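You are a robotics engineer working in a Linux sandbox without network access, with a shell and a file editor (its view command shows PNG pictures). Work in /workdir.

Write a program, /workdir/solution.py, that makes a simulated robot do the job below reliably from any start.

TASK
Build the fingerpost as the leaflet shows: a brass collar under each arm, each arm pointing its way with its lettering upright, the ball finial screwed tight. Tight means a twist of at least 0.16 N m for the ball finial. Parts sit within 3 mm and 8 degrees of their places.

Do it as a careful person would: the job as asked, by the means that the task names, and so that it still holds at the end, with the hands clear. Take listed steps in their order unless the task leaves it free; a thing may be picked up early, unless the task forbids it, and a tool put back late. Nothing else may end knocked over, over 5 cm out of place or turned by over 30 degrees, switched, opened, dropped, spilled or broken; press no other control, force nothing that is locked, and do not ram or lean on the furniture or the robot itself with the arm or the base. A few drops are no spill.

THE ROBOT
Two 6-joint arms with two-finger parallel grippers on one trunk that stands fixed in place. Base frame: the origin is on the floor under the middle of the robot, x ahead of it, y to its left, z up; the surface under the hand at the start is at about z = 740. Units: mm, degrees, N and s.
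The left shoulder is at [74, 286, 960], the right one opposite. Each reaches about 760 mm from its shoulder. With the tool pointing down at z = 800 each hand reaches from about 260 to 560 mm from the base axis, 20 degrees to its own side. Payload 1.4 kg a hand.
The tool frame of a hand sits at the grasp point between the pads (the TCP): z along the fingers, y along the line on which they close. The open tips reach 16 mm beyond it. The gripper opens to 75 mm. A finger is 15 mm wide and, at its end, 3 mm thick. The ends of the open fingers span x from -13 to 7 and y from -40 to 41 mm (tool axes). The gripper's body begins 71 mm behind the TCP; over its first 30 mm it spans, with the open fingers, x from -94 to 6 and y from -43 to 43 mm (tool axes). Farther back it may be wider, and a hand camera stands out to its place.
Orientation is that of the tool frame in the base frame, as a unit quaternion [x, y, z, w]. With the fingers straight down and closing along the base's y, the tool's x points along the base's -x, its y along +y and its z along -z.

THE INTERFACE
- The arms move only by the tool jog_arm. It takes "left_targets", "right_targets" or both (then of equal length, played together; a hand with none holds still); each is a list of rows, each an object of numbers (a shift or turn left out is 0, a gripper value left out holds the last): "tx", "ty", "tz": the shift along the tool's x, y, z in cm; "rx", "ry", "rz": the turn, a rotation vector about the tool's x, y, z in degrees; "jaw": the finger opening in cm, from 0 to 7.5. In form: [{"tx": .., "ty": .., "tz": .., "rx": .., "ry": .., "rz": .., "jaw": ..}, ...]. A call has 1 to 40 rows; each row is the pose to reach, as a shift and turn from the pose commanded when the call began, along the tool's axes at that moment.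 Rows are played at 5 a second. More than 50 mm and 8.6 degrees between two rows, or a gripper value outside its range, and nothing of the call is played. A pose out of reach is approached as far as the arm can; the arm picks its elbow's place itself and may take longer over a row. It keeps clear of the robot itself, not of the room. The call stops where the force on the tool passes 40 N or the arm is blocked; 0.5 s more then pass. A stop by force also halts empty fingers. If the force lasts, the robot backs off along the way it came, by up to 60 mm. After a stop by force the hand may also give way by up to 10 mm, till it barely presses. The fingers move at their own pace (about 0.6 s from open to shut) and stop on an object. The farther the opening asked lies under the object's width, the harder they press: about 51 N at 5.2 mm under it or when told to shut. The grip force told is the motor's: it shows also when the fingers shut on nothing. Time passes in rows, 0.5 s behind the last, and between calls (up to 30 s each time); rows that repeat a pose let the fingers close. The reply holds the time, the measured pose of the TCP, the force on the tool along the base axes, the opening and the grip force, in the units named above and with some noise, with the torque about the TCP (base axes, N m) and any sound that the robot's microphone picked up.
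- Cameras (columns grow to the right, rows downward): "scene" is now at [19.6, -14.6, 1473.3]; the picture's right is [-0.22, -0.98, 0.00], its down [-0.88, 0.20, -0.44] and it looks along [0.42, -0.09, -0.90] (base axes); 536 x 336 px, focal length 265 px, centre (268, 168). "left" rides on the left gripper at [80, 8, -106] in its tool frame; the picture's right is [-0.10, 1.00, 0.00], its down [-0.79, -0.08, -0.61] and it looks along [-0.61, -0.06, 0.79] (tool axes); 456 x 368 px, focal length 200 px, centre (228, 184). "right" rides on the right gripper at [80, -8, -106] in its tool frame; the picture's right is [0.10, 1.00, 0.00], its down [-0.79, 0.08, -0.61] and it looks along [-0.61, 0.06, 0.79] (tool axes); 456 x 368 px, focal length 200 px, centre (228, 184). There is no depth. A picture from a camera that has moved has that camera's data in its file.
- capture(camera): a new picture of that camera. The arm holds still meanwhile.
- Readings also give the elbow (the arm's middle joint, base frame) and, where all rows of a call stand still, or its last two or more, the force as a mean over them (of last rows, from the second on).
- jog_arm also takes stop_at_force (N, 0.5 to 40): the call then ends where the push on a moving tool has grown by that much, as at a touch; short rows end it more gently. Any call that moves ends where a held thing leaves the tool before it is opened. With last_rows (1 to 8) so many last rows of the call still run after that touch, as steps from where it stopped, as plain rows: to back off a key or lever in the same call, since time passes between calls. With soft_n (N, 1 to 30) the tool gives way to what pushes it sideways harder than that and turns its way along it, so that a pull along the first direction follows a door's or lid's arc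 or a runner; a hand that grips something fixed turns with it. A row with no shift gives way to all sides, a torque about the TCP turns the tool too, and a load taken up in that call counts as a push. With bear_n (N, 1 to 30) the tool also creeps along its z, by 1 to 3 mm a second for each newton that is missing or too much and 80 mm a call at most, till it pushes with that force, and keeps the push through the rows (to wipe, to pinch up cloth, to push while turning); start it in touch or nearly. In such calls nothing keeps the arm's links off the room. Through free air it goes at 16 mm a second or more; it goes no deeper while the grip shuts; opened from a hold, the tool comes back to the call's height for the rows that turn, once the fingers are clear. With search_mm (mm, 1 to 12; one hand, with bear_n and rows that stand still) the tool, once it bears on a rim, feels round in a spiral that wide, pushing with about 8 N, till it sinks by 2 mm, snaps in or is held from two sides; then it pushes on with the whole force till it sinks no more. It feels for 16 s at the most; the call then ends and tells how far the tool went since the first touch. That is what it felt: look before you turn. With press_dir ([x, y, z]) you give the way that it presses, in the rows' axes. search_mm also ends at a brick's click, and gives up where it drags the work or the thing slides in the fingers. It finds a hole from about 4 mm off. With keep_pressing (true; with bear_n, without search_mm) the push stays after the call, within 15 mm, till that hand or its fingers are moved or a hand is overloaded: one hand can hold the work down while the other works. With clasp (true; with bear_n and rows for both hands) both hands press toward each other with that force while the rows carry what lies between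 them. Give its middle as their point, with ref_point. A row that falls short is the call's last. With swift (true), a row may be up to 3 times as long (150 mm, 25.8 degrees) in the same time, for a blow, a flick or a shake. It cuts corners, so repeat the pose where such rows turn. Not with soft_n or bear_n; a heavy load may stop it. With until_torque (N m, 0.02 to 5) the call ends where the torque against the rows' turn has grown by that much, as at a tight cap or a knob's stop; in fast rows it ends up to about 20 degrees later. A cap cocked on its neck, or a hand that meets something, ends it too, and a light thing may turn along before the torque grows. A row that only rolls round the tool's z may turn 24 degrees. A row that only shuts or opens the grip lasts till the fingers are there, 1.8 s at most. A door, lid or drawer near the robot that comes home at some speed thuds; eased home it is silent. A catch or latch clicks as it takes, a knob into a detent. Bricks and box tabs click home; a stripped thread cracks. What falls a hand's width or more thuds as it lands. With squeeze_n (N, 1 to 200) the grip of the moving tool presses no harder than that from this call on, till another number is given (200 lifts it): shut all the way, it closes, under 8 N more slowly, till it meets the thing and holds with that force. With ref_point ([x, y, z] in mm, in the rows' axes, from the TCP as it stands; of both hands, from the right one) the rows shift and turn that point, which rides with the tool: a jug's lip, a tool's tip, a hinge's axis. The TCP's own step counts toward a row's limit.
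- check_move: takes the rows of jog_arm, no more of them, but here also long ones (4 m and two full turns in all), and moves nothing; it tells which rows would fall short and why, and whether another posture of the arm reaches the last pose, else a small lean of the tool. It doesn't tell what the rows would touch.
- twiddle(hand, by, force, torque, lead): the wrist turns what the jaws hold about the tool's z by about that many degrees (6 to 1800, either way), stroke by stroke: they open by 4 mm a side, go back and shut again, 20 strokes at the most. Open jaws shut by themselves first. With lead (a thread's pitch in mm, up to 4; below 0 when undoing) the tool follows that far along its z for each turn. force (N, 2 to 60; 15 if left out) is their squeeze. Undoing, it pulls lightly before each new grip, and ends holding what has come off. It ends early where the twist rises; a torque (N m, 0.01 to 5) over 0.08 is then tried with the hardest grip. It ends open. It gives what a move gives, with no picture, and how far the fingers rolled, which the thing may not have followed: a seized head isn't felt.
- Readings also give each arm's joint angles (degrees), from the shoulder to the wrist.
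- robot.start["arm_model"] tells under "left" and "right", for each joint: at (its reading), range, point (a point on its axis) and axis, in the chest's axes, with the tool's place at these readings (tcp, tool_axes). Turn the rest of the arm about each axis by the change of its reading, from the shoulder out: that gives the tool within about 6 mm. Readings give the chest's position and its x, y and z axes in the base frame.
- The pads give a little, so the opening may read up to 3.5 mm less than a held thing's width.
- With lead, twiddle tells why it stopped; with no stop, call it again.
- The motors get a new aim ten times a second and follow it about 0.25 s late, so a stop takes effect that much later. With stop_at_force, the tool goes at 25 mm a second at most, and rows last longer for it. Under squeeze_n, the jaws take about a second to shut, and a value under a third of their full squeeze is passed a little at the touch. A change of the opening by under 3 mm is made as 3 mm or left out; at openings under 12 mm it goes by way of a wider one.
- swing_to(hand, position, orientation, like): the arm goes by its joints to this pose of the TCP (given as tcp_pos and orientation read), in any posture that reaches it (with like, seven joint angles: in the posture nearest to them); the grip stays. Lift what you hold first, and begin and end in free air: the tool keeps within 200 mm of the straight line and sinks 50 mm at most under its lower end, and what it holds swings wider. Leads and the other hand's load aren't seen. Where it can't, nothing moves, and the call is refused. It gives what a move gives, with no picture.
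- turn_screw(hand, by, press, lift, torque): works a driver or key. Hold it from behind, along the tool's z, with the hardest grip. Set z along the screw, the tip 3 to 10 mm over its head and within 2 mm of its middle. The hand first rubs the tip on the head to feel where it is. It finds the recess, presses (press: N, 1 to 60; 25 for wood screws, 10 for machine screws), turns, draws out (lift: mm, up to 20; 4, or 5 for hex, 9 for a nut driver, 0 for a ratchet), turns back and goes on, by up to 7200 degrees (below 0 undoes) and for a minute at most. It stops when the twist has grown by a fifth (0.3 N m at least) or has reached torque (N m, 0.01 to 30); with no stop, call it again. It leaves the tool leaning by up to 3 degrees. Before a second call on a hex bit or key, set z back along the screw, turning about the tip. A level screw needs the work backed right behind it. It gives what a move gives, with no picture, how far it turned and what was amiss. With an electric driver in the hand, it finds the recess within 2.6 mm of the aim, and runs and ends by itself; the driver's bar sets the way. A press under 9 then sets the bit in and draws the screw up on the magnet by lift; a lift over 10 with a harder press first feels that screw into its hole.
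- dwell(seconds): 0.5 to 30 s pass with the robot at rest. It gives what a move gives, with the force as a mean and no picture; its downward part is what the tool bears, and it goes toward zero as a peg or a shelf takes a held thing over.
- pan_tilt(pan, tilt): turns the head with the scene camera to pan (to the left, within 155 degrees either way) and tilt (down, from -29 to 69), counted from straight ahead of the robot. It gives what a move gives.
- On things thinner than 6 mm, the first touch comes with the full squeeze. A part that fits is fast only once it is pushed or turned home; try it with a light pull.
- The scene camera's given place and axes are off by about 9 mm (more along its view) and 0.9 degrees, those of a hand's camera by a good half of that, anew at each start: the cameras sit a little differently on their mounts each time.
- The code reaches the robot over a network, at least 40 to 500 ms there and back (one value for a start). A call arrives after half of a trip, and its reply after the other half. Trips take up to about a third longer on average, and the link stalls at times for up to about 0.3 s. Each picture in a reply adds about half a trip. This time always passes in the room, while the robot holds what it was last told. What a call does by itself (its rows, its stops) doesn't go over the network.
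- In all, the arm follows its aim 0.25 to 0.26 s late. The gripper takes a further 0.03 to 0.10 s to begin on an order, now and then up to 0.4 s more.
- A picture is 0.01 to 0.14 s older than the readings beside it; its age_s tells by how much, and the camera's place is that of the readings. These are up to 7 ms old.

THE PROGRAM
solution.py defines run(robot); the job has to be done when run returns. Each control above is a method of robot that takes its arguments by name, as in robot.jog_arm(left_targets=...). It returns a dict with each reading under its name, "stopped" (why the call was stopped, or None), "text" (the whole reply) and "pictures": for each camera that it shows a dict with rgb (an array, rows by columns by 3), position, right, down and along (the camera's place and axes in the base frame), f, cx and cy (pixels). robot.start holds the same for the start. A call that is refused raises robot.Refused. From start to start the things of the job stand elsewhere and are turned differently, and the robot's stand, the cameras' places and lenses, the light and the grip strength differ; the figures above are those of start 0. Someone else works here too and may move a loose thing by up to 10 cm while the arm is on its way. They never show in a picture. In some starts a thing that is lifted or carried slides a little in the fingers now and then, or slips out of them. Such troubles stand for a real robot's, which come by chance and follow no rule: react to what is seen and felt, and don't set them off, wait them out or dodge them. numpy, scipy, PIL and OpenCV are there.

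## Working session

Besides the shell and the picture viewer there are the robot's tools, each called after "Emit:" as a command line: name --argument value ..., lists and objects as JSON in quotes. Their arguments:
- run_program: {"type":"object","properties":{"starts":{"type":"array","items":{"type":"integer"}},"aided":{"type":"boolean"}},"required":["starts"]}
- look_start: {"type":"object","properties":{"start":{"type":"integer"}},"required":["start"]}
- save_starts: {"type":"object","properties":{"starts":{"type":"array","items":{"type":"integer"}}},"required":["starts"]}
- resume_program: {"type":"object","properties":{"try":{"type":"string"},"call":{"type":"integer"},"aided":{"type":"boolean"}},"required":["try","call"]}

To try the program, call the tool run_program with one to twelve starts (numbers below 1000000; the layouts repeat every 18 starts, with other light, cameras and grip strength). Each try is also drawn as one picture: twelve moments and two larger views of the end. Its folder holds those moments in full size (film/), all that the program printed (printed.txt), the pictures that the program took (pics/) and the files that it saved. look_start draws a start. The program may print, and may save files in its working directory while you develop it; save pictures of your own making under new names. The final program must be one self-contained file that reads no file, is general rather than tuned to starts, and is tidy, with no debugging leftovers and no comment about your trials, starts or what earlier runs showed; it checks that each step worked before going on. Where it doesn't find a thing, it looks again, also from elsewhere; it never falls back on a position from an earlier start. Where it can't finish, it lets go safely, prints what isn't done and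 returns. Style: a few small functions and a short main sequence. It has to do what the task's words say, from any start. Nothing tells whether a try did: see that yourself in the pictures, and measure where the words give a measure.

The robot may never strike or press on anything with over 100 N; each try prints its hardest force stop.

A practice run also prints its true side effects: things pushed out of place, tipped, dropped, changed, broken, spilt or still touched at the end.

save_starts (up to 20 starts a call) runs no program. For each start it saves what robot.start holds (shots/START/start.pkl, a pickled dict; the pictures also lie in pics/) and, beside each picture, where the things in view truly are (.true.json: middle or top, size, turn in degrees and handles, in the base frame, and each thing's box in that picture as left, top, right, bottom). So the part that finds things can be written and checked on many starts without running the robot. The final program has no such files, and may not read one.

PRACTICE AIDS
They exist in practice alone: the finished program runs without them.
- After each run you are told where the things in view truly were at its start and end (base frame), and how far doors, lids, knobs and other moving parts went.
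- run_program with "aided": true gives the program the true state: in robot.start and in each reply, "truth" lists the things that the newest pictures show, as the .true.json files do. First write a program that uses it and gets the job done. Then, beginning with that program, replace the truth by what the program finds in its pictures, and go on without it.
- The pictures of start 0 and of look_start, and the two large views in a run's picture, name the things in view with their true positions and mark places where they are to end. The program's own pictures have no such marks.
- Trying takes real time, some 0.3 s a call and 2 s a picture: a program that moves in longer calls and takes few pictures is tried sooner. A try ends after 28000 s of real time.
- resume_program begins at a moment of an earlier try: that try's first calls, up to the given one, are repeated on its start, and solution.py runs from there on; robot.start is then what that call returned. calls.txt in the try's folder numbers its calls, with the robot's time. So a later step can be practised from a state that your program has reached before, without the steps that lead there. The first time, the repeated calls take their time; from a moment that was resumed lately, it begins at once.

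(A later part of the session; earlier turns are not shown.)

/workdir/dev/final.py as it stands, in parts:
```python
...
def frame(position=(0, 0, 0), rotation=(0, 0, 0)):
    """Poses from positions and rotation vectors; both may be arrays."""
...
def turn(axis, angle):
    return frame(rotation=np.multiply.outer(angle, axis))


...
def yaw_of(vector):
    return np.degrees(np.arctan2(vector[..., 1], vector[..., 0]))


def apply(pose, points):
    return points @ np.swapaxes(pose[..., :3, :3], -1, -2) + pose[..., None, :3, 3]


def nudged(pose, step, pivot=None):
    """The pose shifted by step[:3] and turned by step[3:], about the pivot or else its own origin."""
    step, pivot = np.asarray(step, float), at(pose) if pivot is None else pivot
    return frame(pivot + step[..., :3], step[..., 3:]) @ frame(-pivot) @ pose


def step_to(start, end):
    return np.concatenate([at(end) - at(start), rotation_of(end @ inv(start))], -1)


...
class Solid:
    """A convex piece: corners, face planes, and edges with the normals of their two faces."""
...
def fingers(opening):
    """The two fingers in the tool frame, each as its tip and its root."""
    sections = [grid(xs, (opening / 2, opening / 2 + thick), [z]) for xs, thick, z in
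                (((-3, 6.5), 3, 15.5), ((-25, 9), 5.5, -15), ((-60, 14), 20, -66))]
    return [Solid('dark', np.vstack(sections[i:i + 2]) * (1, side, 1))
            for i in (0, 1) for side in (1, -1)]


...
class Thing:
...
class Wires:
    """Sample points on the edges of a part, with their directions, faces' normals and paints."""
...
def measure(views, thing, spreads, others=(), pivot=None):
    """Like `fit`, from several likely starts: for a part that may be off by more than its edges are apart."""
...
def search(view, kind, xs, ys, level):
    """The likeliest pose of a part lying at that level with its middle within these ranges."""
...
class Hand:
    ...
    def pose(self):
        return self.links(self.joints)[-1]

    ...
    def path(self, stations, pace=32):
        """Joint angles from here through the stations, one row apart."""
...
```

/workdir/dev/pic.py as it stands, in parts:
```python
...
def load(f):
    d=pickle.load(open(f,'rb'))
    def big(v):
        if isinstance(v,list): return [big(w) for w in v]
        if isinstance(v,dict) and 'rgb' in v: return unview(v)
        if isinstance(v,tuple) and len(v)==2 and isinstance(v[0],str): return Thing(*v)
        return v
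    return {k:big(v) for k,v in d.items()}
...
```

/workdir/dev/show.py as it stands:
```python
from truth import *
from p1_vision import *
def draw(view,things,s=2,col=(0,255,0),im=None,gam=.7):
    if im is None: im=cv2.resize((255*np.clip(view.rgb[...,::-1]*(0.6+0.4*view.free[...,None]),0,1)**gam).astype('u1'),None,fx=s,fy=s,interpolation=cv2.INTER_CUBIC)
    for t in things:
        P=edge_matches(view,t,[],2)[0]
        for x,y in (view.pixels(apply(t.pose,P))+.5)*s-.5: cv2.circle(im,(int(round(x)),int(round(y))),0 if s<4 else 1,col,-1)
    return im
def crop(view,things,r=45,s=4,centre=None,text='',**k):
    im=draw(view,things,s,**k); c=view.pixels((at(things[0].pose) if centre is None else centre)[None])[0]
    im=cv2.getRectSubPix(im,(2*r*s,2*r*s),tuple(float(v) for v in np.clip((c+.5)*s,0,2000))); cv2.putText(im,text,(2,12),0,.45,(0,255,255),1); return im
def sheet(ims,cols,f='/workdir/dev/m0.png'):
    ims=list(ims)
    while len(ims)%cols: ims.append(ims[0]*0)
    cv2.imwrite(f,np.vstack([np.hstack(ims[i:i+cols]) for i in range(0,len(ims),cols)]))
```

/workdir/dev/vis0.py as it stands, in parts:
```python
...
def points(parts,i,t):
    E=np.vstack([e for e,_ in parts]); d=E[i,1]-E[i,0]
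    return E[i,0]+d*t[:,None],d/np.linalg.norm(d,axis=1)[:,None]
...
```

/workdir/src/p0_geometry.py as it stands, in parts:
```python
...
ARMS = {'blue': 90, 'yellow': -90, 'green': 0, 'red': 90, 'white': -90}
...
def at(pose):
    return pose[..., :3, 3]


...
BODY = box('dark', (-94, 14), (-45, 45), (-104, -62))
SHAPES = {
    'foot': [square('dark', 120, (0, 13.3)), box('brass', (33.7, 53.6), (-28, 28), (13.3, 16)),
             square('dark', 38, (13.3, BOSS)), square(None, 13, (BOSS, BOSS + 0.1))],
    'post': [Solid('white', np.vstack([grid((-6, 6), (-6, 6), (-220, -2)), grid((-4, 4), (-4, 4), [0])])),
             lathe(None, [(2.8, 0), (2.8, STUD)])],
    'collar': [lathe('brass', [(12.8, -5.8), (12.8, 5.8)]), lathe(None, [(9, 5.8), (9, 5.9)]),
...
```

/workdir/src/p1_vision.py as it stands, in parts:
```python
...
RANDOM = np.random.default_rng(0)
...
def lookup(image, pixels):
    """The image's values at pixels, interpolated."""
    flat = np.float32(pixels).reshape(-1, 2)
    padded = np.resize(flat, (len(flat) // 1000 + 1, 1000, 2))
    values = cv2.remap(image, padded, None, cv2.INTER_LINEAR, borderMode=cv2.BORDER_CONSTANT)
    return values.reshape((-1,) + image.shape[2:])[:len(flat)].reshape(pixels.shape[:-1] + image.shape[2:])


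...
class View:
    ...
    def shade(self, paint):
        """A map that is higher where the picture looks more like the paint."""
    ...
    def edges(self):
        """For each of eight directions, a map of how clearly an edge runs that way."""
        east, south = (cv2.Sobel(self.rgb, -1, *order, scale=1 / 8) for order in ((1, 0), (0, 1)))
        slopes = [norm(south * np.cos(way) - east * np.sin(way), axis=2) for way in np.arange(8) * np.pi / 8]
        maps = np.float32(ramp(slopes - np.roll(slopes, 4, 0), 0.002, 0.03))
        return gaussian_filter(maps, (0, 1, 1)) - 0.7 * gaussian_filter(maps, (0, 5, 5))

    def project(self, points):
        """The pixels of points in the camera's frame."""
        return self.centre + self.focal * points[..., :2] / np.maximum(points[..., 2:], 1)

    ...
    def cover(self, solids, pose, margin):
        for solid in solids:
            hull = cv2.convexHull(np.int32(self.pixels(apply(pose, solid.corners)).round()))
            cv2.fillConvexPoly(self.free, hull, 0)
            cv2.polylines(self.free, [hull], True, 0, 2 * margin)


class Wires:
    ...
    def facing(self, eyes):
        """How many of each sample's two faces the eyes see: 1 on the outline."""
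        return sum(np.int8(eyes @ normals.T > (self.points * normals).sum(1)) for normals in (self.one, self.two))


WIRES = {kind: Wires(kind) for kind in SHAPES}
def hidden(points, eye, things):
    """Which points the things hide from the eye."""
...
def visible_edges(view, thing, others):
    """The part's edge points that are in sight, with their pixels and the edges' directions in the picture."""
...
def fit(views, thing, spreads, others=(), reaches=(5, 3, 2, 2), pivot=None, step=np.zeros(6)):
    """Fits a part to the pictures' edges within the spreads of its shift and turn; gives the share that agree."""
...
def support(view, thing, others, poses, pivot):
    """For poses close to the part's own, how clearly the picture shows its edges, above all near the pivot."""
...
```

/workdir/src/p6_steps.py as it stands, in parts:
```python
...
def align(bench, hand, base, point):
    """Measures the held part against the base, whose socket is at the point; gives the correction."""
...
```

```bash
cd /workdir/dev; export OMP_NUM_THREADS=1; cat t5.py | head -40; cat > t10.py <<'E'
from pic import *
import sys
ims=[]
for f in sys.argv[1:]:
    d=load('/workdir/runs/'+f)
    for v in d['views']:
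        ims.append(crop(v,[d['part'],d['base']],r=75,s=3,centre=d['point']+22*Z,text=f[-16:]))
    print(d['part'].pose.round(2),d['tool'].round(2))
sheet(ims,2)
E
python t10.py 035_start11/d/0225_align.pkl 035_start11/d/0261_align.pkl
```

```text
from pic import *
from m2 import *
import time,sys
M=measure if sys.argv[1]=='old' else measure2
for a in sys.argv[2:]: k,v=a.split('='); P[k]=eval(v)
rng=np.random.default_rng(1)
def tr(d,t):
    c=[u for u in d['truth'] if u.kind==t.kind]
    return min(c,key=lambda u:norm(u.middle-t.middle)) if c else None
res=[]
for f in sorted(glob.glob('/workdir/runs/032*/d/*align.pkl')+glob.glob('/workdir/runs/026*[03]/d/*align.pkl')):
    d=load(f); base,part,point=d['base'],d['part'],d['point']; V=d['views']
    others=[t for t in d['built'] if t.kind!=base.kind or norm(at(t.pose)-at(base.pose))>1]
    ok=True
    for v in V:
        s=Thing(base.kind,base.pose); ok&=measure2([v],s,[3.5,3.5,2,.7,.7,3],others+[part],point)>.5
        v.pose=frame(point-apply(s.pose@inv(base.pose),point[None])[0])@v.pose
    tp,tb=tr(d,part),tr(d,base)
    if not ok or tp is None or tb is None: continue
    r=[]
    for mag in (0,1):
        o=rng.normal(0,1,(2,3)); o/=norm(o,axis=1,keepdims=True)
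        p=Thing(part.kind,nudged(part.pose,np.r_[o[0]*8,o[1]*5]*mag,point+22*Z))
        sh=M(V,p,[4,4,3,2.5,2.5,2.5],d['built'],point+22*Z)
        e=(p.middle-base.middle)-(tp.middle-tb.middle) if part.kind not in ARMS else (at(p.pose)-base.middle)-(at(tp.pose)-tb.middle)
        r+=[sh,norm(e)]
    res.append(r)
    if max(r[1],r[3])>4.5: print(f[14:],part.kind,np.round(r,2).tolist())
r=np.array(res); print(sys.argv,'align',len(r),np.median(r,0).round(2).tolist(),(r[:,1]>4.5).sum(),(r[:,3]>4.5).sum())
res=[]
for f in sorted(glob.glob('/workdir/runs/032*/d/*pregrasp.pkl')+glob.glob('/workdir/runs/026*[03]/d/*pregrasp.pkl')):
    d=load(f); t,v=d['thing'],d['view']; r=[]
    pivot=at(v.pose@frame((0,0,150))); 
    P_=apply(t.pose,WIRES[t.kind].points); pivot=P_[norm(P_-pivot,axis=1).argmin()]
    for mag in (0,1):
        o=rng.normal(0,1,2); o/=norm(o)
        p=Thing(t.kind,nudged(t.pose,np.r_[o*9,0,0,0,3]*mag,pivot))
        sh=M([v],p,[3.5,3.5,1,.5,.5,2],[],pivot); r+=[sh,norm(apply(p.pose@inv(t.pose),pivot[None])[0]-pivot)]
    res.append(r)
    if max(r[1],r[3])>2.5: print(f[14:],t.kind,np.round(r,2).tolist())
[[  -1.    -0.     0.   391. ]
 [   0.    -1.     0.    -0.8]
 [   0.     0.     1.  1009.3]
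 [   0.     0.     0.     1. ]] [[  -0.9    0.     0.5  388.9]
 [   0.     1.    -0.    -0.7]
 [  -0.5   -0.    -0.9 1015. ]
 [   0.     0.     0.     1. ]]
[[  -1.    -0.    -0.   390.3]
 [   0.    -1.     0.    -2.4]
 [  -0.     0.     1.  1012.6]
 [   0.     0.     0.     1. ]] [[  -0.9    0.     0.5  379.3]
 [  -0.     1.    -0.1   -3. ]
 [  -0.5   -0.1   -0.9 1018.1]
 [   0.     0.     0.     1. ]]
```

View /workdir/dev/m0.png

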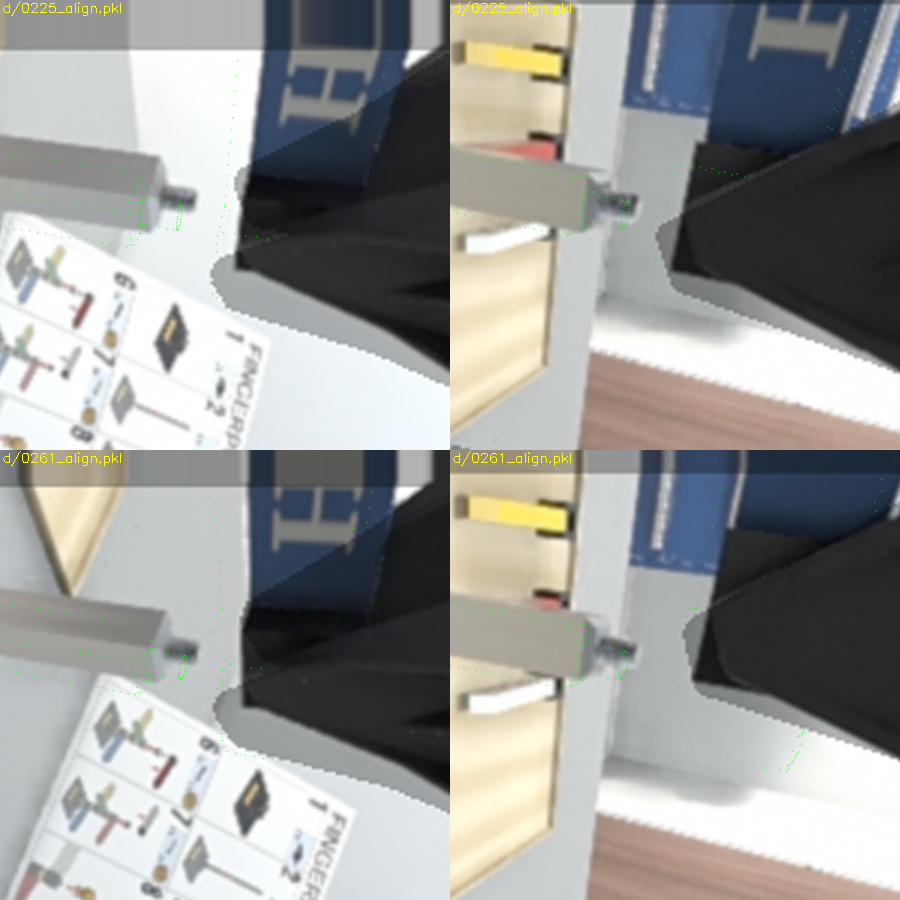

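```bash
cd /workdir; python - <<'E'
import re,glob,numpy as np
rows=[]
for f in sorted(glob.glob('runs/035*/log.txt')+glob.glob('runs/032*/log.txt')):
    nv=0
    for l in open(f):
        if '  views' in l: nv=l.count('(')
        m=re.search(r'part (\w+) ([\d.]+) \[(.*?)\] REL \[(.*?)\]',l)
        if m:
            e=np.array(m[4].split(),float); k=m[1]; k='arm' if k in('blue','red','green','white','yellow') else k
            rows.append((k,nv,np.hypot(*e[:2]),e[2],float(m[2]),f[5:16],l[:4]))
for k in ('post','collar','arm','finial'):
    for nv in (1,2):
        r=[x for x in rows if x[0]==k and x[1]==nv]
        if r: print(k,nv,len(r),np.round(np.percentile([x[2] for x in r],[50,80,95,100]),1),[(x[5],x[6],round(x[2],1),x[4]) for x in r if x[2]>3.5][:12])
E
for s in 1 4 6 8 9 10 12; do echo -n "$s: "; grep -c "pressed" runs/035_start$s/log.txt; done
```

```text
post 2 18 [2.6 3.2 3.5 3.8] [('035_start12', ' 169', np.float64(3.8), 0.92)]
collar 1 45 [ 1.3  2.1  3.1 12.1] [('032_start16', ' 385', np.float64(11.7), 0.82), ('032_start16', ' 392', np.float64(12.1), 0.74)]
arm 1 29 [ 1.6  3.6 12.3 12.9] [('032_start16', ' 303', np.float64(12.6), 0.81), ('032_start16', ' 319', np.float64(12.9), 0.9), ('032_start16', ' 335', np.float64(3.5), 0.77), ('032_start16', ' 691', np.float64(4.1), 0.76), ('035_start1/', ' 345', np.float64(8.5), 0.81), ('035_start8/', ' 218', np.float64(11.9), 0.8), ('035_start9/', ' 403', np.float64(3.8), 0.94)]
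arm 2 25 [ 2.1  4.8 10.9 16.9] [('032_start16', ' 449', np.float64(5.1), 0.8), ('032_start5/', ' 313', np.float64(4.7), 0.76), ('035_start1/', ' 440', np.float64(9.5), 0.61), ('035_start11', ' 225', np.float64(8.4), 0.68), ('035_start11', ' 243', np.float64(11.3), 0.51), ('035_start11', ' 261', np.float64(16.9), 0.74)]
finial 1 5 [0.8 1.4 1.8 2. ] []
1: 11
4: 14
6: 12
8: 12
9: 11
10: 12
12: 9
```

```bash
cd /workdir/dev; export OMP_NUM_THREADS=1; cat truth.py | head -50; cat > t11.py <<'E'
from pic import *
import sys
ims=[]
OP={'collar':25,'post':11.4,'finial':31}
for f in sys.argv[1:]:
    d=load('/workdir/runs/'+f); base,part,point=d['base'],d['part'],d['point']
    SHAPES['f']=fingers(OP.get(part.kind,23.4)); WIRES['f']=Wires('f')
    for v in d['views'][:1]:
        v.free[3:-3,3:-3]=1
        t=Thing('f',d['tool']); sh=measure([v],t,[4,4,4,1,1,1],[part],at(t.pose))
        print(sh,step_to(d['tool'],t.pose))
        ims.append(crop(v,[t],r=55,s=4,centre=point+35*Z,text=f[-16:],gam=.5))
sheet(ims,3)
E
python t11.py 035_start11/d/0225_align.pkl 035_start11/d/0175_align.pkl $(cd ../runs; ls 035_start8/d/*align.pkl | sed -n '3p;5p;7p;12p')
```

```text
import sys,json,glob,pickle; sys.path.insert(0,'/workdir/src')
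from p0_geometry import *
np.set_printoptions(precision=1,suppress=True,linewidth=220)
def thing_of(t):
    n=t['name']; c=np.array(t['centre'],float)
    if t.get('size') is None: return None
    yaw,tilt=t['yaw'],t['tilt']; R=turn(Z,yaw)
    if 'foot' in n: return Thing('foot',frame(c-22*Z)@turn(Z,yaw-90))
    if n.endswith('sign arm'): return Thing(n.split()[0],frame(c)@R@turn(X,tilt)@frame(-59*X))
    if 'collar' in n and 'tray' not in n: return Thing('collar',frame(c)@R@turn(X,tilt))
    if 'post' in n and 'leaflet' not in n: return Thing('post',frame(c)@R@turn(X,tilt)@frame(105*Z))
    if 'finial' in n: return Thing('finial',frame(c)@R@turn(X,-tilt)@frame(5*Z))
    if 'tray' in n: return Thing('tray',frame([c[0],c[1],740])@turn(Z,yaw+90))
    if 'leaflet' in n: return Thing('leaflet',frame([c[0],c[1],740])@turn(Z,yaw+90)@frame(-96.5*X))
def things_of(ts): return [x for x in map(thing_of,ts) if x]
def layout(s):
    tr={}
    for f in glob.glob(f'/workdir/shots/{s}/pics/*.true.json'):
        for t in json.load(open(f))['things']: tr[(t['name'],tuple(t['centre']))]=t
    return things_of(tr.values())
if __name__=='__main__':
  for s in range(18):
    L=layout(s); g=lambda k:[t for t in L if t.kind==k]
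    f=lambda t,ax:'(%d,%d,%d)'%(*at(t.pose)[:2],yaw_of(t.pose[:3,ax]*(1 if ax==0 else -1)))
    print(s,'foot',*[f(t,0) for t in g('foot')],'green',*[f(t,0) for t in g('green')],'fin',*[f(t,2) for t in g('finial')],'leaf',*[f(t,0) for t in g('leaflet')],'trays',*[f(t,0) for t in g('tray')],'collars',*sorted(['(%d,%d)'%tuple(at(t.pose)[:2]) for t in g('collar') if at(t.pose)[2]<748]))
0.3231707317073171 [-4.3  3.1  1.   0.3  0.4  0.2]
0.38202247191011235 [-3.4 -4.5  1.7 -0.7  0.9 -0.4]
0.36666666666666664 [ 0.2  1.5 -0.7  0.1  0.7 -0.1]
0.3891891891891892 [-0.1  0.2 -1.6  0.4  0.5 -0.7]
0.3721973094170404 [-1.3  1.3 -2.4 -0.2  0.8 -0.2]
0.3888888888888889 [ 1.5 -6.2  0.1  0.2  0.5 -0.1]
```

View /workdir/dev/m0.png

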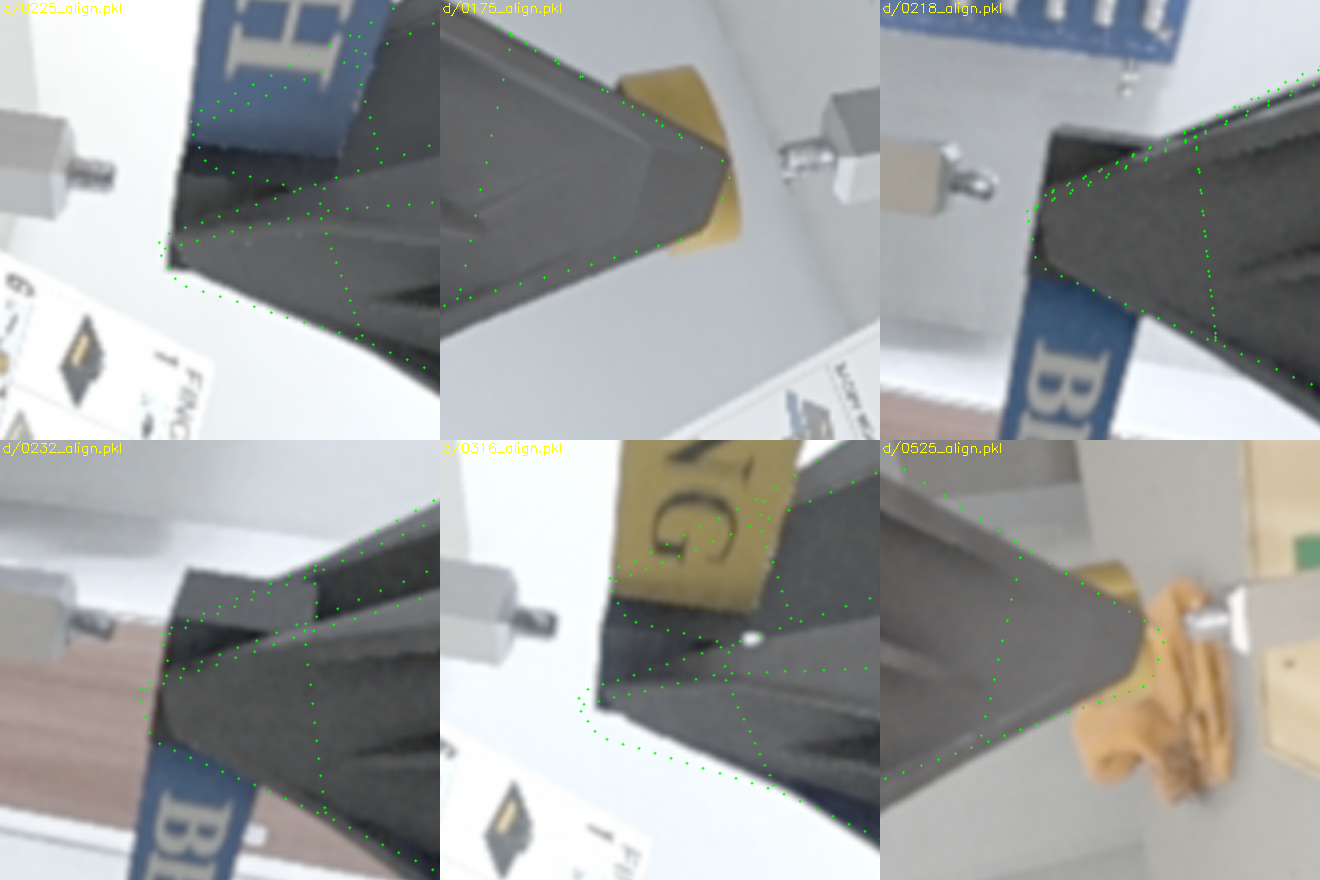

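```bash
cd /workdir/dev; export OMP_NUM_THREADS=1; cat > t12.py <<'E'
from pic import *
import sys,p1_vision
mode=sys.argv[1]
rng=np.random.default_rng(1)
OP={'collar':25,'post':11.4,'finial':31}
def tr(d,t):
    c=[u for u in d['truth'] if u.kind==t.kind]
    return min(c,key=lambda u:norm(u.middle-t.middle)) if c else None
res=[]
for f in sorted(glob.glob('/workdir/runs/035*/d/*align.pkl')):
    d=load(f); base,part,point=d['base'],d['part'],d['point']; V=d['views']
    if part.kind not in ARMS and sys.argv[2]=='arm' or part.kind in ARMS and sys.argv[2]!='arm': continue
    others=[t for t in d['built'] if t.kind!=base.kind or norm(at(t.pose)-at(base.pose))>1]
    ok=True; F=fingers(OP.get(part.kind,23.4))
    for v in V:
        s=Thing(base.kind,base.pose); ok&=measure([v],s,[3.5,3.5,2,.7,.7,3],others+[part],point)>.5
        own=norm(at(inv(d['tool'])@v.pose)-(80,0,-106))<25
        if mode!='0' and not own:
            v.free[3:-3,3:-3]=1; tool=v.pose@inv(frame((80,0,-106),(0,-37.5,0))@turn(Z,90))
            v.free[135:,110:350]=0
        v.pose=frame(point-apply(s.pose@inv(base.pose),point[None])[0])@v.pose
    tp,tb=tr(d,part),tr(d,base)
    if not ok or tp is None or tb is None: continue
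    kind=part.kind
    if mode in '23':
        kind='load'; SHAPES[kind]=SHAPES[part.kind]+[Solid('dark',apply(inv(part.pose)@d['tool'],s.corners)) for s in F]
        WIRES[kind]=WIRES[part.kind] if mode=='2' else Wires(kind)
    r=[]; ps=[]
    for mag in (0,1):
        o=rng.normal(0,1,(2,3)); o/=norm(o,axis=1,keepdims=True)
        p=Thing(kind,nudged(part.pose,np.r_[o[0]*6,o[1]*3]*mag,point+22*Z))
        sh=measure(V,p,[4,4,3,2.5,2.5,2.5],d['built'],point+22*Z); p.kind=part.kind
        e=(p.middle-base.middle)-(tp.middle-tb.middle) if part.kind not in ARMS else (at(p.pose)-base.middle)-(at(tp.pose)-tb.middle)
        r+=[sh,norm(e[:2])]; ps.append(at(p.pose))
    r.append(norm(ps[0]-ps[1])); res.append(r)
    if max(r[1],r[3])>4: print(f[18:],part.kind,np.round(r,2).tolist())
r=np.array(res); print(sys.argv,'align',len(r),np.median(r,0).round(2).tolist(),(r[:,1]>4).sum(),(r[:,3]>4).sum(),(r[:,4]>1.5).sum())
E
(python t12.py 0 arm > o0.txt &  python t12.py 2 arm > o2.txt; wait; python t12.py 3 arm > o3.txt & python t12.py 2 other > o4.txt; python t12.py 0 other > o5.txt; wait); cat o0.txt o2.txt o3.txt o5.txt o4.txt
```

```text
start1/d/0345_align.pkl blue [0.8, 8.42, 0.8, 8.34, 0.09]
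start1/d/0440_align.pkl yellow [0.61, 9.66, 0.51, 9.82, 18.5]
start11/d/0225_align.pkl blue [0.7, 8.28, 0.68, 8.27, 0.31]
start11/d/0261_align.pkl blue [0.7, 17.65, 0.82, 1.33, 17.55]
start8/d/0218_align.pkl blue [0.83, 11.89, 0.8, 11.92, 0.03]
start9/d/0397_align.pkl green [0.95, 7.16, 0.93, 7.29, 0.15]
start9/d/0403_align.pkl green [0.95, 5.35, 0.94, 5.84, 1.33]
start9/d/0491_align.pkl red [0.81, 1.82, 0.8, 4.57, 6.5]
['t12.py', '0', 'arm'] align 41 [0.86, 1.39, 0.86, 1.45, 0.34] 7 7 9
start1/d/0345_align.pkl blue [0.76, 8.25, 0.77, 8.28, 0.08]
start1/d/0440_align.pkl yellow [0.65, 4.7, 0.65, 4.68, 0.16]
start8/d/0218_align.pkl blue [0.8, 11.92, 0.8, 11.89, 0.05]
start9/d/0397_align.pkl green [0.83, 9.6, 0.95, 7.19, 4.37]
start9/d/0403_align.pkl green [0.94, 5.35, 0.94, 5.43, 0.15]
['t12.py', '2', 'arm'] align 41 [0.82, 1.38, 0.83, 1.34, 0.15] 5 5 3
start1/d/0352_align.pkl blue [0.5, 6.68, 0.52, 7.19, 0.56]
start1/d/0440_align.pkl yellow [0.37, 3.11, 0.37, 4.54, 2.37]
start1/d/0448_align.pkl yellow [0.4, 7.78, 0.35, 8.31, 1.5]
start11/d/0243_align.pkl blue [0.34, 6.66, 0.32, 2.4, 7.23]
start11/d/0261_align.pkl blue [0.39, 11.87, 0.36, 9.85, 3.83]
start4/d/0227_align.pkl blue [0.57, 5.54, 0.58, 4.94, 1.31]
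start6/d/0328_align.pkl yellow [0.41, 5.0, 0.35, 2.25, 6.37]
start6/d/0652_align.pkl white [0.45, 4.76, 0.38, 4.45, 1.14]
start8/d/0218_align.pkl blue [0.51, 0.73, 0.5, 11.81, 11.33]
start8/d/0573_align.pkl white [0.42, 4.44, 0.38, 2.77, 2.58]
start9/d/0213_align.pkl blue [0.53, 5.37, 0.6, 2.75, 3.96]
start9/d/0397_align.pkl green [0.72, 6.45, 0.71, 7.07, 0.62]
start9/d/0403_align.pkl green [0.74, 4.96, 0.71, 5.49, 0.53]
start9/d/0491_align.pkl red [0.56, 1.65, 0.56, 4.7, 6.45]
start9/d/0579_align.pkl white [0.34, 1.58, 0.35, 7.56, 6.27]
['t12.py', '3', 'arm'] align 41 [0.5, 1.91, 0.5, 2.21, 0.85] 11 11 13
['t12.py', '0', 'other'] align 53 [0.87, 1.35, 0.87, 1.41, 0.15] 0 0 2
['t12.py', '2', 'other'] align 53 [0.83, 1.44, 0.83, 1.53, 0.16] 0 0 4
```

```bash
cd /workdir/dev; export OMP_NUM_THREADS=1; cat > t13.py <<'E'
from pic import *
import sys
ims=[]
for f in sys.argv[1:]:
    d=load('/workdir/runs/'+f); base,part,point=d['base'],d['part'],d['point']; V=d['views']
    others=[t for t in d['built'] if t.kind!=base.kind or norm(at(t.pose)-at(base.pose))>1]
    for v in V:
        s=Thing(base.kind,base.pose); measure([v],s,[3.5,3.5,2,.7,.7,3],others+[part],point)
        own=norm(at(inv(d['tool'])@v.pose)-(80,0,-106))<25
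        if not own: v.free[3:-3,3:-3]=1; v.free[135:,110:350]=0
        v.pose=frame(point-apply(s.pose@inv(base.pose),point[None])[0])@v.pose
    kind='load'; SHAPES[kind]=SHAPES[part.kind]+[Solid('dark',apply(inv(part.pose)@d['tool'],s.corners)) for s in fingers(23.4)]; WIRES[kind]=WIRES[part.kind]
    p=Thing(kind,part.pose); sh=measure(V,p,[4,4,3,2.5,2.5,2.5],d['built'],point+22*Z)
    print(f,sh,step_to(part.pose,p.pose),[(t.kind,at(t.pose),yaw_of(t.pose[:3,0])) for t in d['truth'] if t.kind in(part.kind,'post')],at(p.pose),point)
    for v in V: ims.append(crop(v,[p,base],r=55,s=3,centre=point+22*Z,text=f[9:21],gam=.5))
sheet(ims,4)
E
python t13.py 035_start1/d/0345_align.pkl 035_start8/d/0218_align.pkl 035_start9/d/0397_align.pkl 035_start9/d/0403_align.pkl 035_start1/d/0440_align.pkl;  grep -A8 -m1 "^ 218" ../runs/035_start8/log.txt | cut -c1-150;  grep -A12 -m1 "^ 397" ../runs/035_start9/log.txt | cut -c1-150
```

```text
035_start1/d/0345_align.pkl 0.7637130801687764 [-8.1  0.9 -0.8 -0.2  2.2  0.6] [('post', array([382.,  -2., 974.]), np.float64(-1.0)), ('blue', array([ 382.,   -2., 1003.]), np.float64(-1.0))] [ 376.4   -0.6 1006.7] [384.3  -1.5 973.3]
035_start8/d/0218_align.pkl 0.7807017543859649 [ 0.5  1.3  0.4 -3.7  0.4 -0.1] [('post', array([385.,  -1., 974.]), np.float64(-179.0)), ('blue', array([ 386.,    1., 1006.]), np.float64(1.0))] [ 385.2   -2.3 1007.3] [384.9  -2.6 973.3]
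035_start9/d/0397_align.pkl 0.9590443686006825 [ 0.  -1.  -2.1  4.8  0.3  0.5] [('post', array([384. ,   3.8, 974. ]), np.float64(180.0)), ('green', array([ 382.,    2., 1002.]), np.float64(-91.0))] [ 383.     1.3 1006.4] [383.7   3.4 974.6]
035_start9/d/0403_align.pkl 0.9568106312292359 [-0.6 -0.1 -0.5  0.1 -0.6 -0.6] [('post', array([384. ,   3.8, 974. ]), np.float64(180.0)), ('green', array([ 382.,    3., 1010.]), np.float64(-91.0))] [ 383.     2.4 1009.1] [383.7   3.4 974.6]
035_start1/d/0440_align.pkl 0.6402877697841727 [-0.8  3.2 -1.3  0.5  1.2  1.1] [('post', array([382.,  -2., 974.]), np.float64(-1.0)), ('yellow', array([ 378.,   -3., 1007.]), np.float64(179.0))] [ 383.7    1.5 1004.7] [384.3  -1.5 973.3]
 218  359s   base post 0.78 [-2.2  0.4  1.4 -0.1  0.3 -2.1] 
 218  359s   base post 0.88 [ 3.8 -1.9  2.9  1.3  0.2  1. ] 
 218  359s   part blue 0.8 [-10.9   1.8   1.5   0.9   0.8   0.3] REL [-11.9  -0.    2.2] true [ 1.  2. 32.] 
 224  366s   views (84, 237, 3.3) own -4.0 
 225  366s   base post 0.84 [-0.2 -0.6  0.2 -0.1  0.3 -2.3] 
 225  366s   base post 0.87 [ 1.2 -1.3  1.7  1.4  0.1 -0.3] 
 225  366s   part blue 0.74 [ 8.6  0.2 -0.6 -0.3 -1.4 -0.6] REL [-3.1  0.   2.3] true [12.  1. 32.] 
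 231  374s   views (68, 198, 3.0) own -3.0 
 232  374s   base post 0.92 [-2.1  2.4  3.2  0.   0.3  0.6] 
 397  548s   base post 0.88 [0.8 0.8 0.2 0.1 0.1 0.8] 
 397  548s   base post 0.8 [-0.1 -0.4  0.9  0.  -0.6 -0.6] 
 397  548s   part green 0.97 [ 0.1 -0.2 -2.   4.9  1.   0.6] REL [ 3.  -1.6 -1.1] true [-2.  -1.8 28. ] 
 402  553s   views (2, 237, 4.2) own -93.0 
 403  553s   base post 0.88 [0.9 1.  0.1 0.1 0.  1.1] 
 403  553s   base post 0.86 [ 0.3  0.3  1.5  0.  -0.5 -0.6] 
 403  553s   part green 0.94 [ 2.8 -0.1 -0.6  0.1 -0.  -2.4] REL [ 3.5 -1.4 -1.1] true [-2.  -0.8 36. ] 
 410  561s   at rim [ 0.1 -0.3 -0.2 -0.1 -0.1  0.1] [ 0.5 -0.6  0.2] 
 411  564s   pressed [  0.9  -1.  -12.3   0.    0.1  -0.2] [ 1.5 -0.6 -0.1] 
 411  564s     route 25 16 2 [33.7 40. ] 
 415  572s   lowered [ 0.6 -1.4  4.3 -0.2 -0.3  0.3] [0.7 0.3 0.6] 
 420  577s   seat green 0.86 0.52 [-0.5 -2.1 -0.3  1.6 -0.2 -0.5] ERR [-1.1 -4.5 -0.1] 1.4
 420  577s CHECKPOINT 6 cpu 74 
```

View /workdir/dev/m0.png

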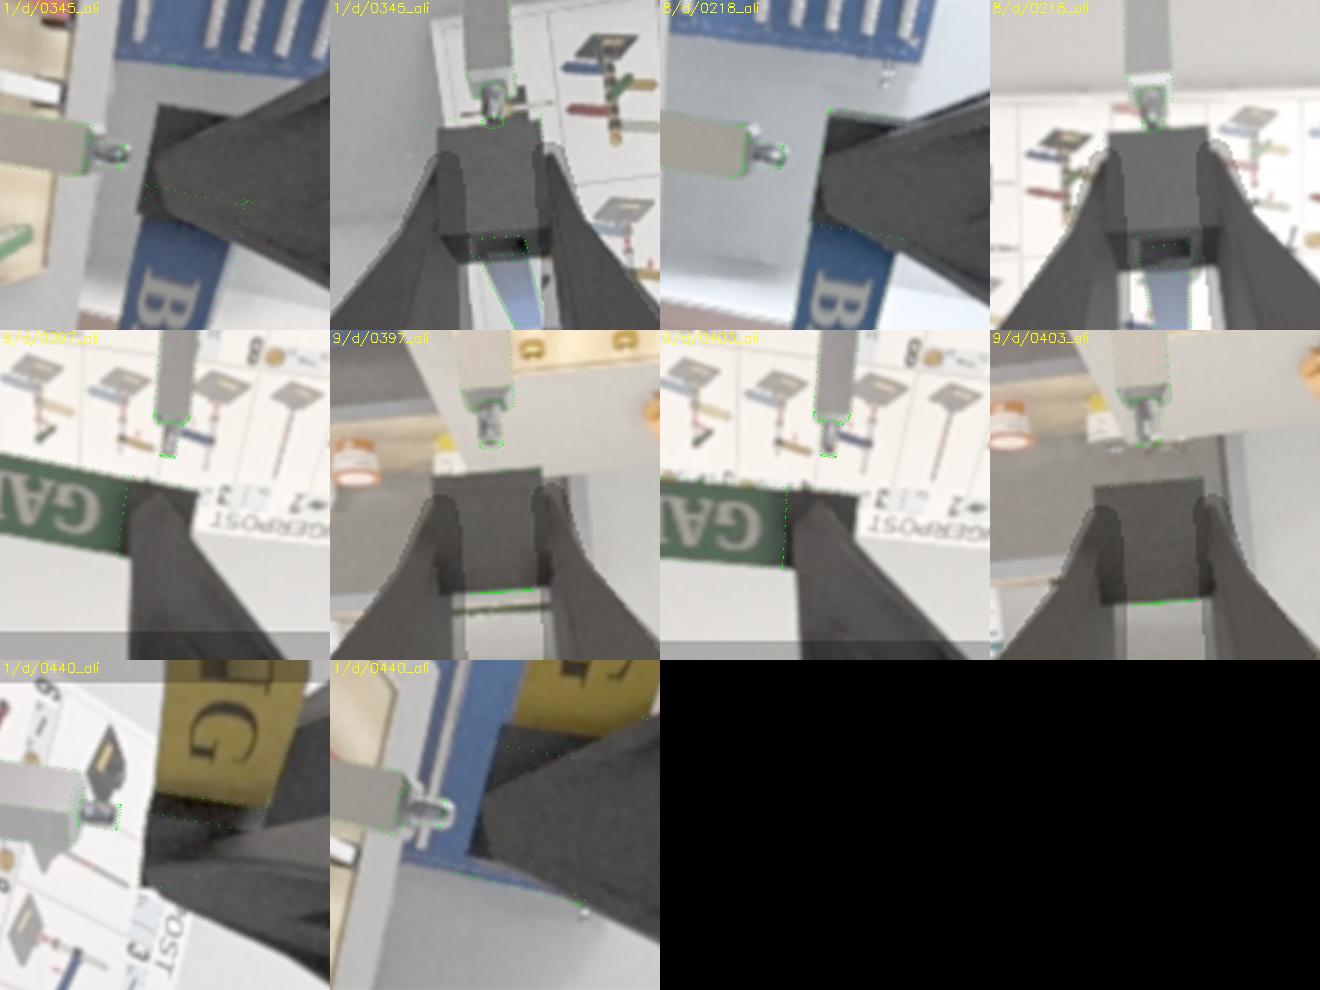

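```bash
cd /workdir/dev; export OMP_NUM_THREADS=1; cat > m3.py <<'E'
from p1_vision import *
P=dict(w=1,d=1.5,prior=.003,n=8,ws=0)
def painted(view,thing,others,poses,pivot):
    wires, seen = WIRES[thing.kind], inv(view.pose) @ thing.pose
    eye = at(inv(seen))
    chosen = np.flatnonzero((wires.facing(eye) == 1)&(wires.paints!=None)&(wires.paints!='white'))
    chosen = chosen[lookup(view.free, view.project(apply(seen, wires.points[chosen]))) > 0.99]
    chosen = chosen[~hidden(apply(thing.pose, wires.points[chosen]), at(view.pose), [thing, *others])]
    weights = 1 / (1 + (norm(apply(thing.pose, wires.points[chosen]) - pivot, axis=1) / 40) ** 2)
    tot=np.zeros(len(poses))
    for paint in set(wires.paints[chosen]):
        m=wires.paints[chosen]==paint; c=chosen[m]
        i,o=(lookup(view.shade(paint),view.project(apply(inv(view.pose)@poses,wires.points[c]+s*P['d']*wires.outward[c]))) for s in(-1,1))
        tot+=np.tanh(1.5*(i-o))@weights[m]
    return tot/(weights.sum()+1)
def measure3(views, thing, spreads, others=(), pivot=None):
    pivot = at(thing.pose) if pivot is None else pivot
    steps = RANDOM.normal(0, 1, (3000, 6)) * spreads * np.repeat([1.8, 0.5], 3)
    scores = sum(support(view, thing, others, nudged(thing.pose, steps, pivot), pivot) for view in views)
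    if P['ws']: scores=scores+P['ws']*sum(painted(view, thing, others, nudged(thing.pose, steps, pivot), pivot) for view in views)
    pixels = np.hstack([view.pixels(pivot + steps[:, :3]) for view in views])
    step, results = np.zeros(6), []
    for _ in range(P['n']):
        rival = Thing(thing.kind, thing.pose)
        share = fit(views, rival, spreads, others, (3, 2, 2, 1.5), pivot, step)
        clarity = np.mean([support(view, rival, others, rival.pose[None], pivot)+P['w']*painted(view, rival, others, rival.pose[None], pivot) for view in views])
        moved = step_to(frame(pivot), rival.pose @ inv(thing.pose) @ frame(pivot))
        results.append((share + clarity - P['prior'] * np.sum((moved / spreads) ** 2), share, rival.pose))
        step = steps[scores.argmax()]
        scores[norm(pixels - pixels[scores.argmax()], axis=1) < 3] = -np.inf
    _, share, thing.pose = max(results, key=lambda result: result[0])
    return share
E
sed -e 's/^import sys,p1_vision/import sys\nfrom m3 import *\nfor a in sys.argv[3:]: k,v=a.split("="); P[k]=eval(v)/' -e 's/sh=measure(V/sh=measure3(V/' t12.py > t14.py
(python t14.py 2 arm > o0.txt &  python t14.py 2 arm ws=.3 > o2.txt; wait; python t14.py 2 other ws=.3 > o3.txt & python t14.py 2 arm w=2 ws=.5 > o4.txt; wait); cat o0.txt o2.txt o3.txt o4.txt
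```

```text
start1/d/0440_align.pkl yellow [0.59, 6.36, 0.65, 4.68, 4.91]
start11/d/0225_align.pkl blue [0.69, 1.51, 0.62, 7.43, 7.33]
start8/d/0218_align.pkl blue [0.74, 0.52, 0.8, 11.84, 11.35]
start9/d/0397_align.pkl green [0.83, 9.6, 0.95, 7.19, 4.37]
start9/d/0403_align.pkl green [0.96, 2.16, 0.92, 6.49, 4.79]
['t14.py', '2', 'arm'] align 41 [0.8, 1.34, 0.8, 1.34, 0.25] 2 5 7
start1/d/0440_align.pkl yellow [0.59, 6.36, 0.65, 4.68, 4.91]
start11/d/0225_align.pkl blue [0.71, 1.5, 0.64, 7.61, 7.54]
start8/d/0218_align.pkl blue [0.76, 0.51, 0.74, 9.12, 8.63]
start9/d/0397_align.pkl green [0.96, 6.87, 0.95, 7.19, 0.34]
start9/d/0403_align.pkl green [0.96, 2.16, 0.92, 6.49, 4.79]
['t14.py', '2', 'arm', 'ws=.3'] align 41 [0.8, 1.34, 0.79, 1.34, 0.18] 2 5 4
['t14.py', '2', 'other', 'ws=.3'] align 53 [0.83, 1.42, 0.83, 1.53, 0.16] 0 0 4
start1/d/0440_align.pkl yellow [0.59, 6.36, 0.65, 4.68, 4.91]
start11/d/0225_align.pkl blue [0.72, 1.48, 0.64, 7.61, 7.58]
start9/d/0397_align.pkl green [0.96, 6.87, 0.95, 7.19, 0.34]
start9/d/0403_align.pkl green [0.96, 2.16, 0.92, 7.07, 5.26]
['t14.py', '2', 'arm', 'w=2', 'ws=.5'] align 41 [0.8, 1.34, 0.79, 1.33, 0.18] 2 4 4
```

```bash
cd /workdir/dev; export OMP_NUM_THREADS=1; cat > m3.py <<'E'
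from p1_vision import *
P=dict(w=1,d=1.5,prior=.003,n=8,ws=.3,R=40,c=8,sh=1,bal=1,sup=1)
def sight(view,thing,others):
    wires, seen = WIRES[thing.kind], inv(view.pose) @ thing.pose
    eye = at(inv(seen))
    faces = wires.facing(eye)
    chosen = np.flatnonzero((faces == 1) | (faces == 2) & wires.sharp)
    chosen = chosen[lookup(view.free, view.project(apply(seen, wires.points[chosen]))) > 0.99]
    chosen = chosen[~hidden(apply(thing.pose, wires.points[chosen]), at(view.pose), [thing, *others])]
    return chosen,faces[chosen]==1
def support3(view, thing, others, poses, pivot, w):
    points, _, along = visible_edges(view, thing, others); chosen,outline=sight(view,thing,others); wires=WIRES[thing.kind]
    ways = np.int32(np.round(yaw_of(along) / 22.5)) % 8
    weights = 1 / (1 + (norm(apply(thing.pose, points) - pivot, axis=1) / P['R']) ** 2)
    if P['bal']: weights=weights/((along@along.T)**8@weights+P['c'])*20
    seen=inv(view.pose) @ poses
    pixels = np.clip(view.project(apply(seen, points)) + 0.5, 0, np.subtract(view.free.shape[::-1], 1))
    columns, rows = np.int32(np.moveaxis(pixels, 2, 0))
    merit=P['sup']*view.edges[ways, rows, columns]
    for paint in set(wires.paints[chosen])-{None,'white'}:
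        m=(wires.paints[chosen]==paint)&outline; c=chosen[m]
        if m.any():
            i,o=(lookup(view.shade(paint),view.project(apply(seen,wires.points[c]+s*P['d']*wires.outward[c]))) for s in(-1,1))
            merit[:,m]+=w*np.tanh(1.5*(i-o))
    return (merit * view.free[rows, columns]) @ weights / (weights.sum() + 1)
def measure3(views, thing, spreads, others=(), pivot=None):
    pivot = at(thing.pose) if pivot is None else pivot
    steps = RANDOM.normal(0, 1, (3000, 6)) * spreads * np.repeat([1.8, 0.5], 3)
    scores = sum(support3(view, thing, others, nudged(thing.pose, steps, pivot), pivot,P['ws']) for view in views)
    pixels = np.hstack([view.pixels(pivot + steps[:, :3]) for view in views])
    step, results = np.zeros(6), []
    for _ in range(P['n']):
        rival = Thing(thing.kind, thing.pose)
        share = fit(views, rival, spreads, others, (3, 2, 2, 1.5), pivot, step)
        clarity = np.mean([support3(view, rival, others, rival.pose[None], pivot,P['w']) for view in views])
        moved = step_to(frame(pivot), rival.pose @ inv(thing.pose) @ frame(pivot))
        results.append((P['sh']*share + clarity - P['prior'] * np.sum((moved / spreads) ** 2), share, rival.pose))
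        step = steps[scores.argmax()]
        scores[norm(pixels - pixels[scores.argmax()], axis=1) < 3] = -np.inf
    _, share, thing.pose = max(results, key=lambda result: result[0])
    return share
E
cat > t14.py <<'E'
from pic import *
import sys,os,m3
from m3 import *
OP={'collar':25,'post':11.4,'finial':31}
def tr(d,t):
    c=[u for u in d['truth'] if u.kind==t.kind]
    return min(c,key=lambda u:norm(u.middle-t.middle)) if c else None
def cases(which):
    fn='/tmp/cases_%s.pkl'%which
    if os.path.exists(fn): return pickle.load(open(fn,'rb'))
    C=[]
    for f in sorted(glob.glob('/workdir/runs/035*/d/*align.pkl')):
        d=load(f); base,part,point=d['base'],d['part'],d['point']; V=d['views']
        if (part.kind in ARMS)!=(which=='arm') or 'start9/d/0397' in f or 'start9/d/0403' in f: continue
        others=[t for t in d['built'] if t.kind!=base.kind or norm(at(t.pose)-at(base.pose))>1]
        ok=True; F=fingers(OP.get(part.kind,23.4))
        for v in V:
            s=Thing(base.kind,base.pose); ok&=measure([v],s,[3.5,3.5,2,.7,.7,3],others+[part],point)>.5
            if norm(at(inv(d['tool'])@v.pose)-(80,0,-106))>25:
                old=v.free; v.free=np.ones_like(old); v.cover(F+[BODY],d['tool'],5); v.free=np.maximum(old,np.pad(1-v.free[3:-3,3:-3],3))
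            v.pose=frame(point-apply(s.pose@inv(base.pose),point[None])[0])@v.pose
        tp,tb=tr(d,part),tr(d,base)
        if ok and tp and tb:
            for v in V: v.__dict__.pop('edges',None); v.shades={}
            C.append((f,d,F,tp,tb))
    pickle.dump(C,open(fn,'wb')); return C
C=cases(sys.argv[1]); P0=dict(P)
for cfg in sys.argv[2:]:
  P.update(P0); P.update(eval('dict(%s)'%cfg)); rng=np.random.default_rng(1); res=[]; bad=[]
  for f,d,F,tp,tb in C:
    base,part,point=d['base'],d['part'],d['point']; V=d['views']
    kind='load'; SHAPES[kind]=SHAPES[part.kind]+[Solid('dark',apply(inv(part.pose)@d['tool'],s.corners)) for s in F+[BODY]]; WIRES[kind]=WIRES[part.kind]
    r=[]; ps=[]
    for mag in (0,1,1):
        o=rng.normal(0,1,(2,3)); o/=norm(o,axis=1,keepdims=True)
        p=Thing(kind,nudged(part.pose,np.r_[o[0]*6,o[1]*3]*mag,point+22*Z))
        sh=measure3(V,p,[4,4,3,2.5,2.5,2.5],d['built'],point+22*Z); p.kind=part.kind
        e=(p.middle-base.middle)-(tp.middle-tb.middle) if part.kind not in ARMS else (at(p.pose)-base.middle)-(at(tp.pose)-tb.middle)
        r+=[norm(e[:2])]; ps.append(at(p.pose))
    r.append(norm(np.ptp(ps,axis=0))); res.append(r)
    if max(r[:3])>3.8: bad.append((f[23:-10].replace('/d',''),np.round(r[:3]).astype(int).tolist()))
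  r=np.array(res); print(cfg,len(r),np.median(r,0).round(2).tolist(),(r[:,:3]>3.8).sum(),(r[:,3]>1.5).sum(),bad,flush=True)
E
python t14.py arm; time (python t14.py arm bal=0 bal=1 R=100 > o0.txt &  python t14.py arm sh=0 sh=0,R=100 sh=.3,R=100,w=2 > o2.txt; wait); cat o0.txt o2.txt
```

```text
bal=0 39 [1.32, 1.16, 1.27, 0.33] 8 5 [('1/0440', [5, 4, 5]), ('11/0225', [2, 8, 1]), ('4/0700', [2, 5, 2]), ('8/0232', [5, 5, 5])]
bal=1 39 [1.32, 1.3, 1.19, 0.31] 4 6 [('1/0440', [5, 4, 10]), ('11/0225', [7, 2, 1])]
R=100 39 [1.32, 1.3, 1.31, 0.33] 5 3 [('1/0440', [5, 4, 10]), ('8/0232', [2, 5, 5])]
sh=0 39 [1.34, 1.16, 1.26, 0.35] 7 4 [('1/0440', [7, 6, 10]), ('11/0225', [7, 8, 7]), ('11/0243', [0, 0, 6])]
sh=0,R=100 39 [1.32, 1.31, 1.19, 0.4] 5 6 [('1/0440', [5, 4, 10]), ('11/0225', [7, 2, 1]), ('11/0243', [6, 0, 1])]
sh=.3,R=100,w=2 39 [1.32, 1.3, 1.26, 0.36] 5 4 [('1/0440', [6, 4, 7]), ('11/0225', [7, 2, 1]), ('8/0232', [1, 1, 5])]
real	4m26.795s
user	8m33.145s
sys	0m3.975s
```

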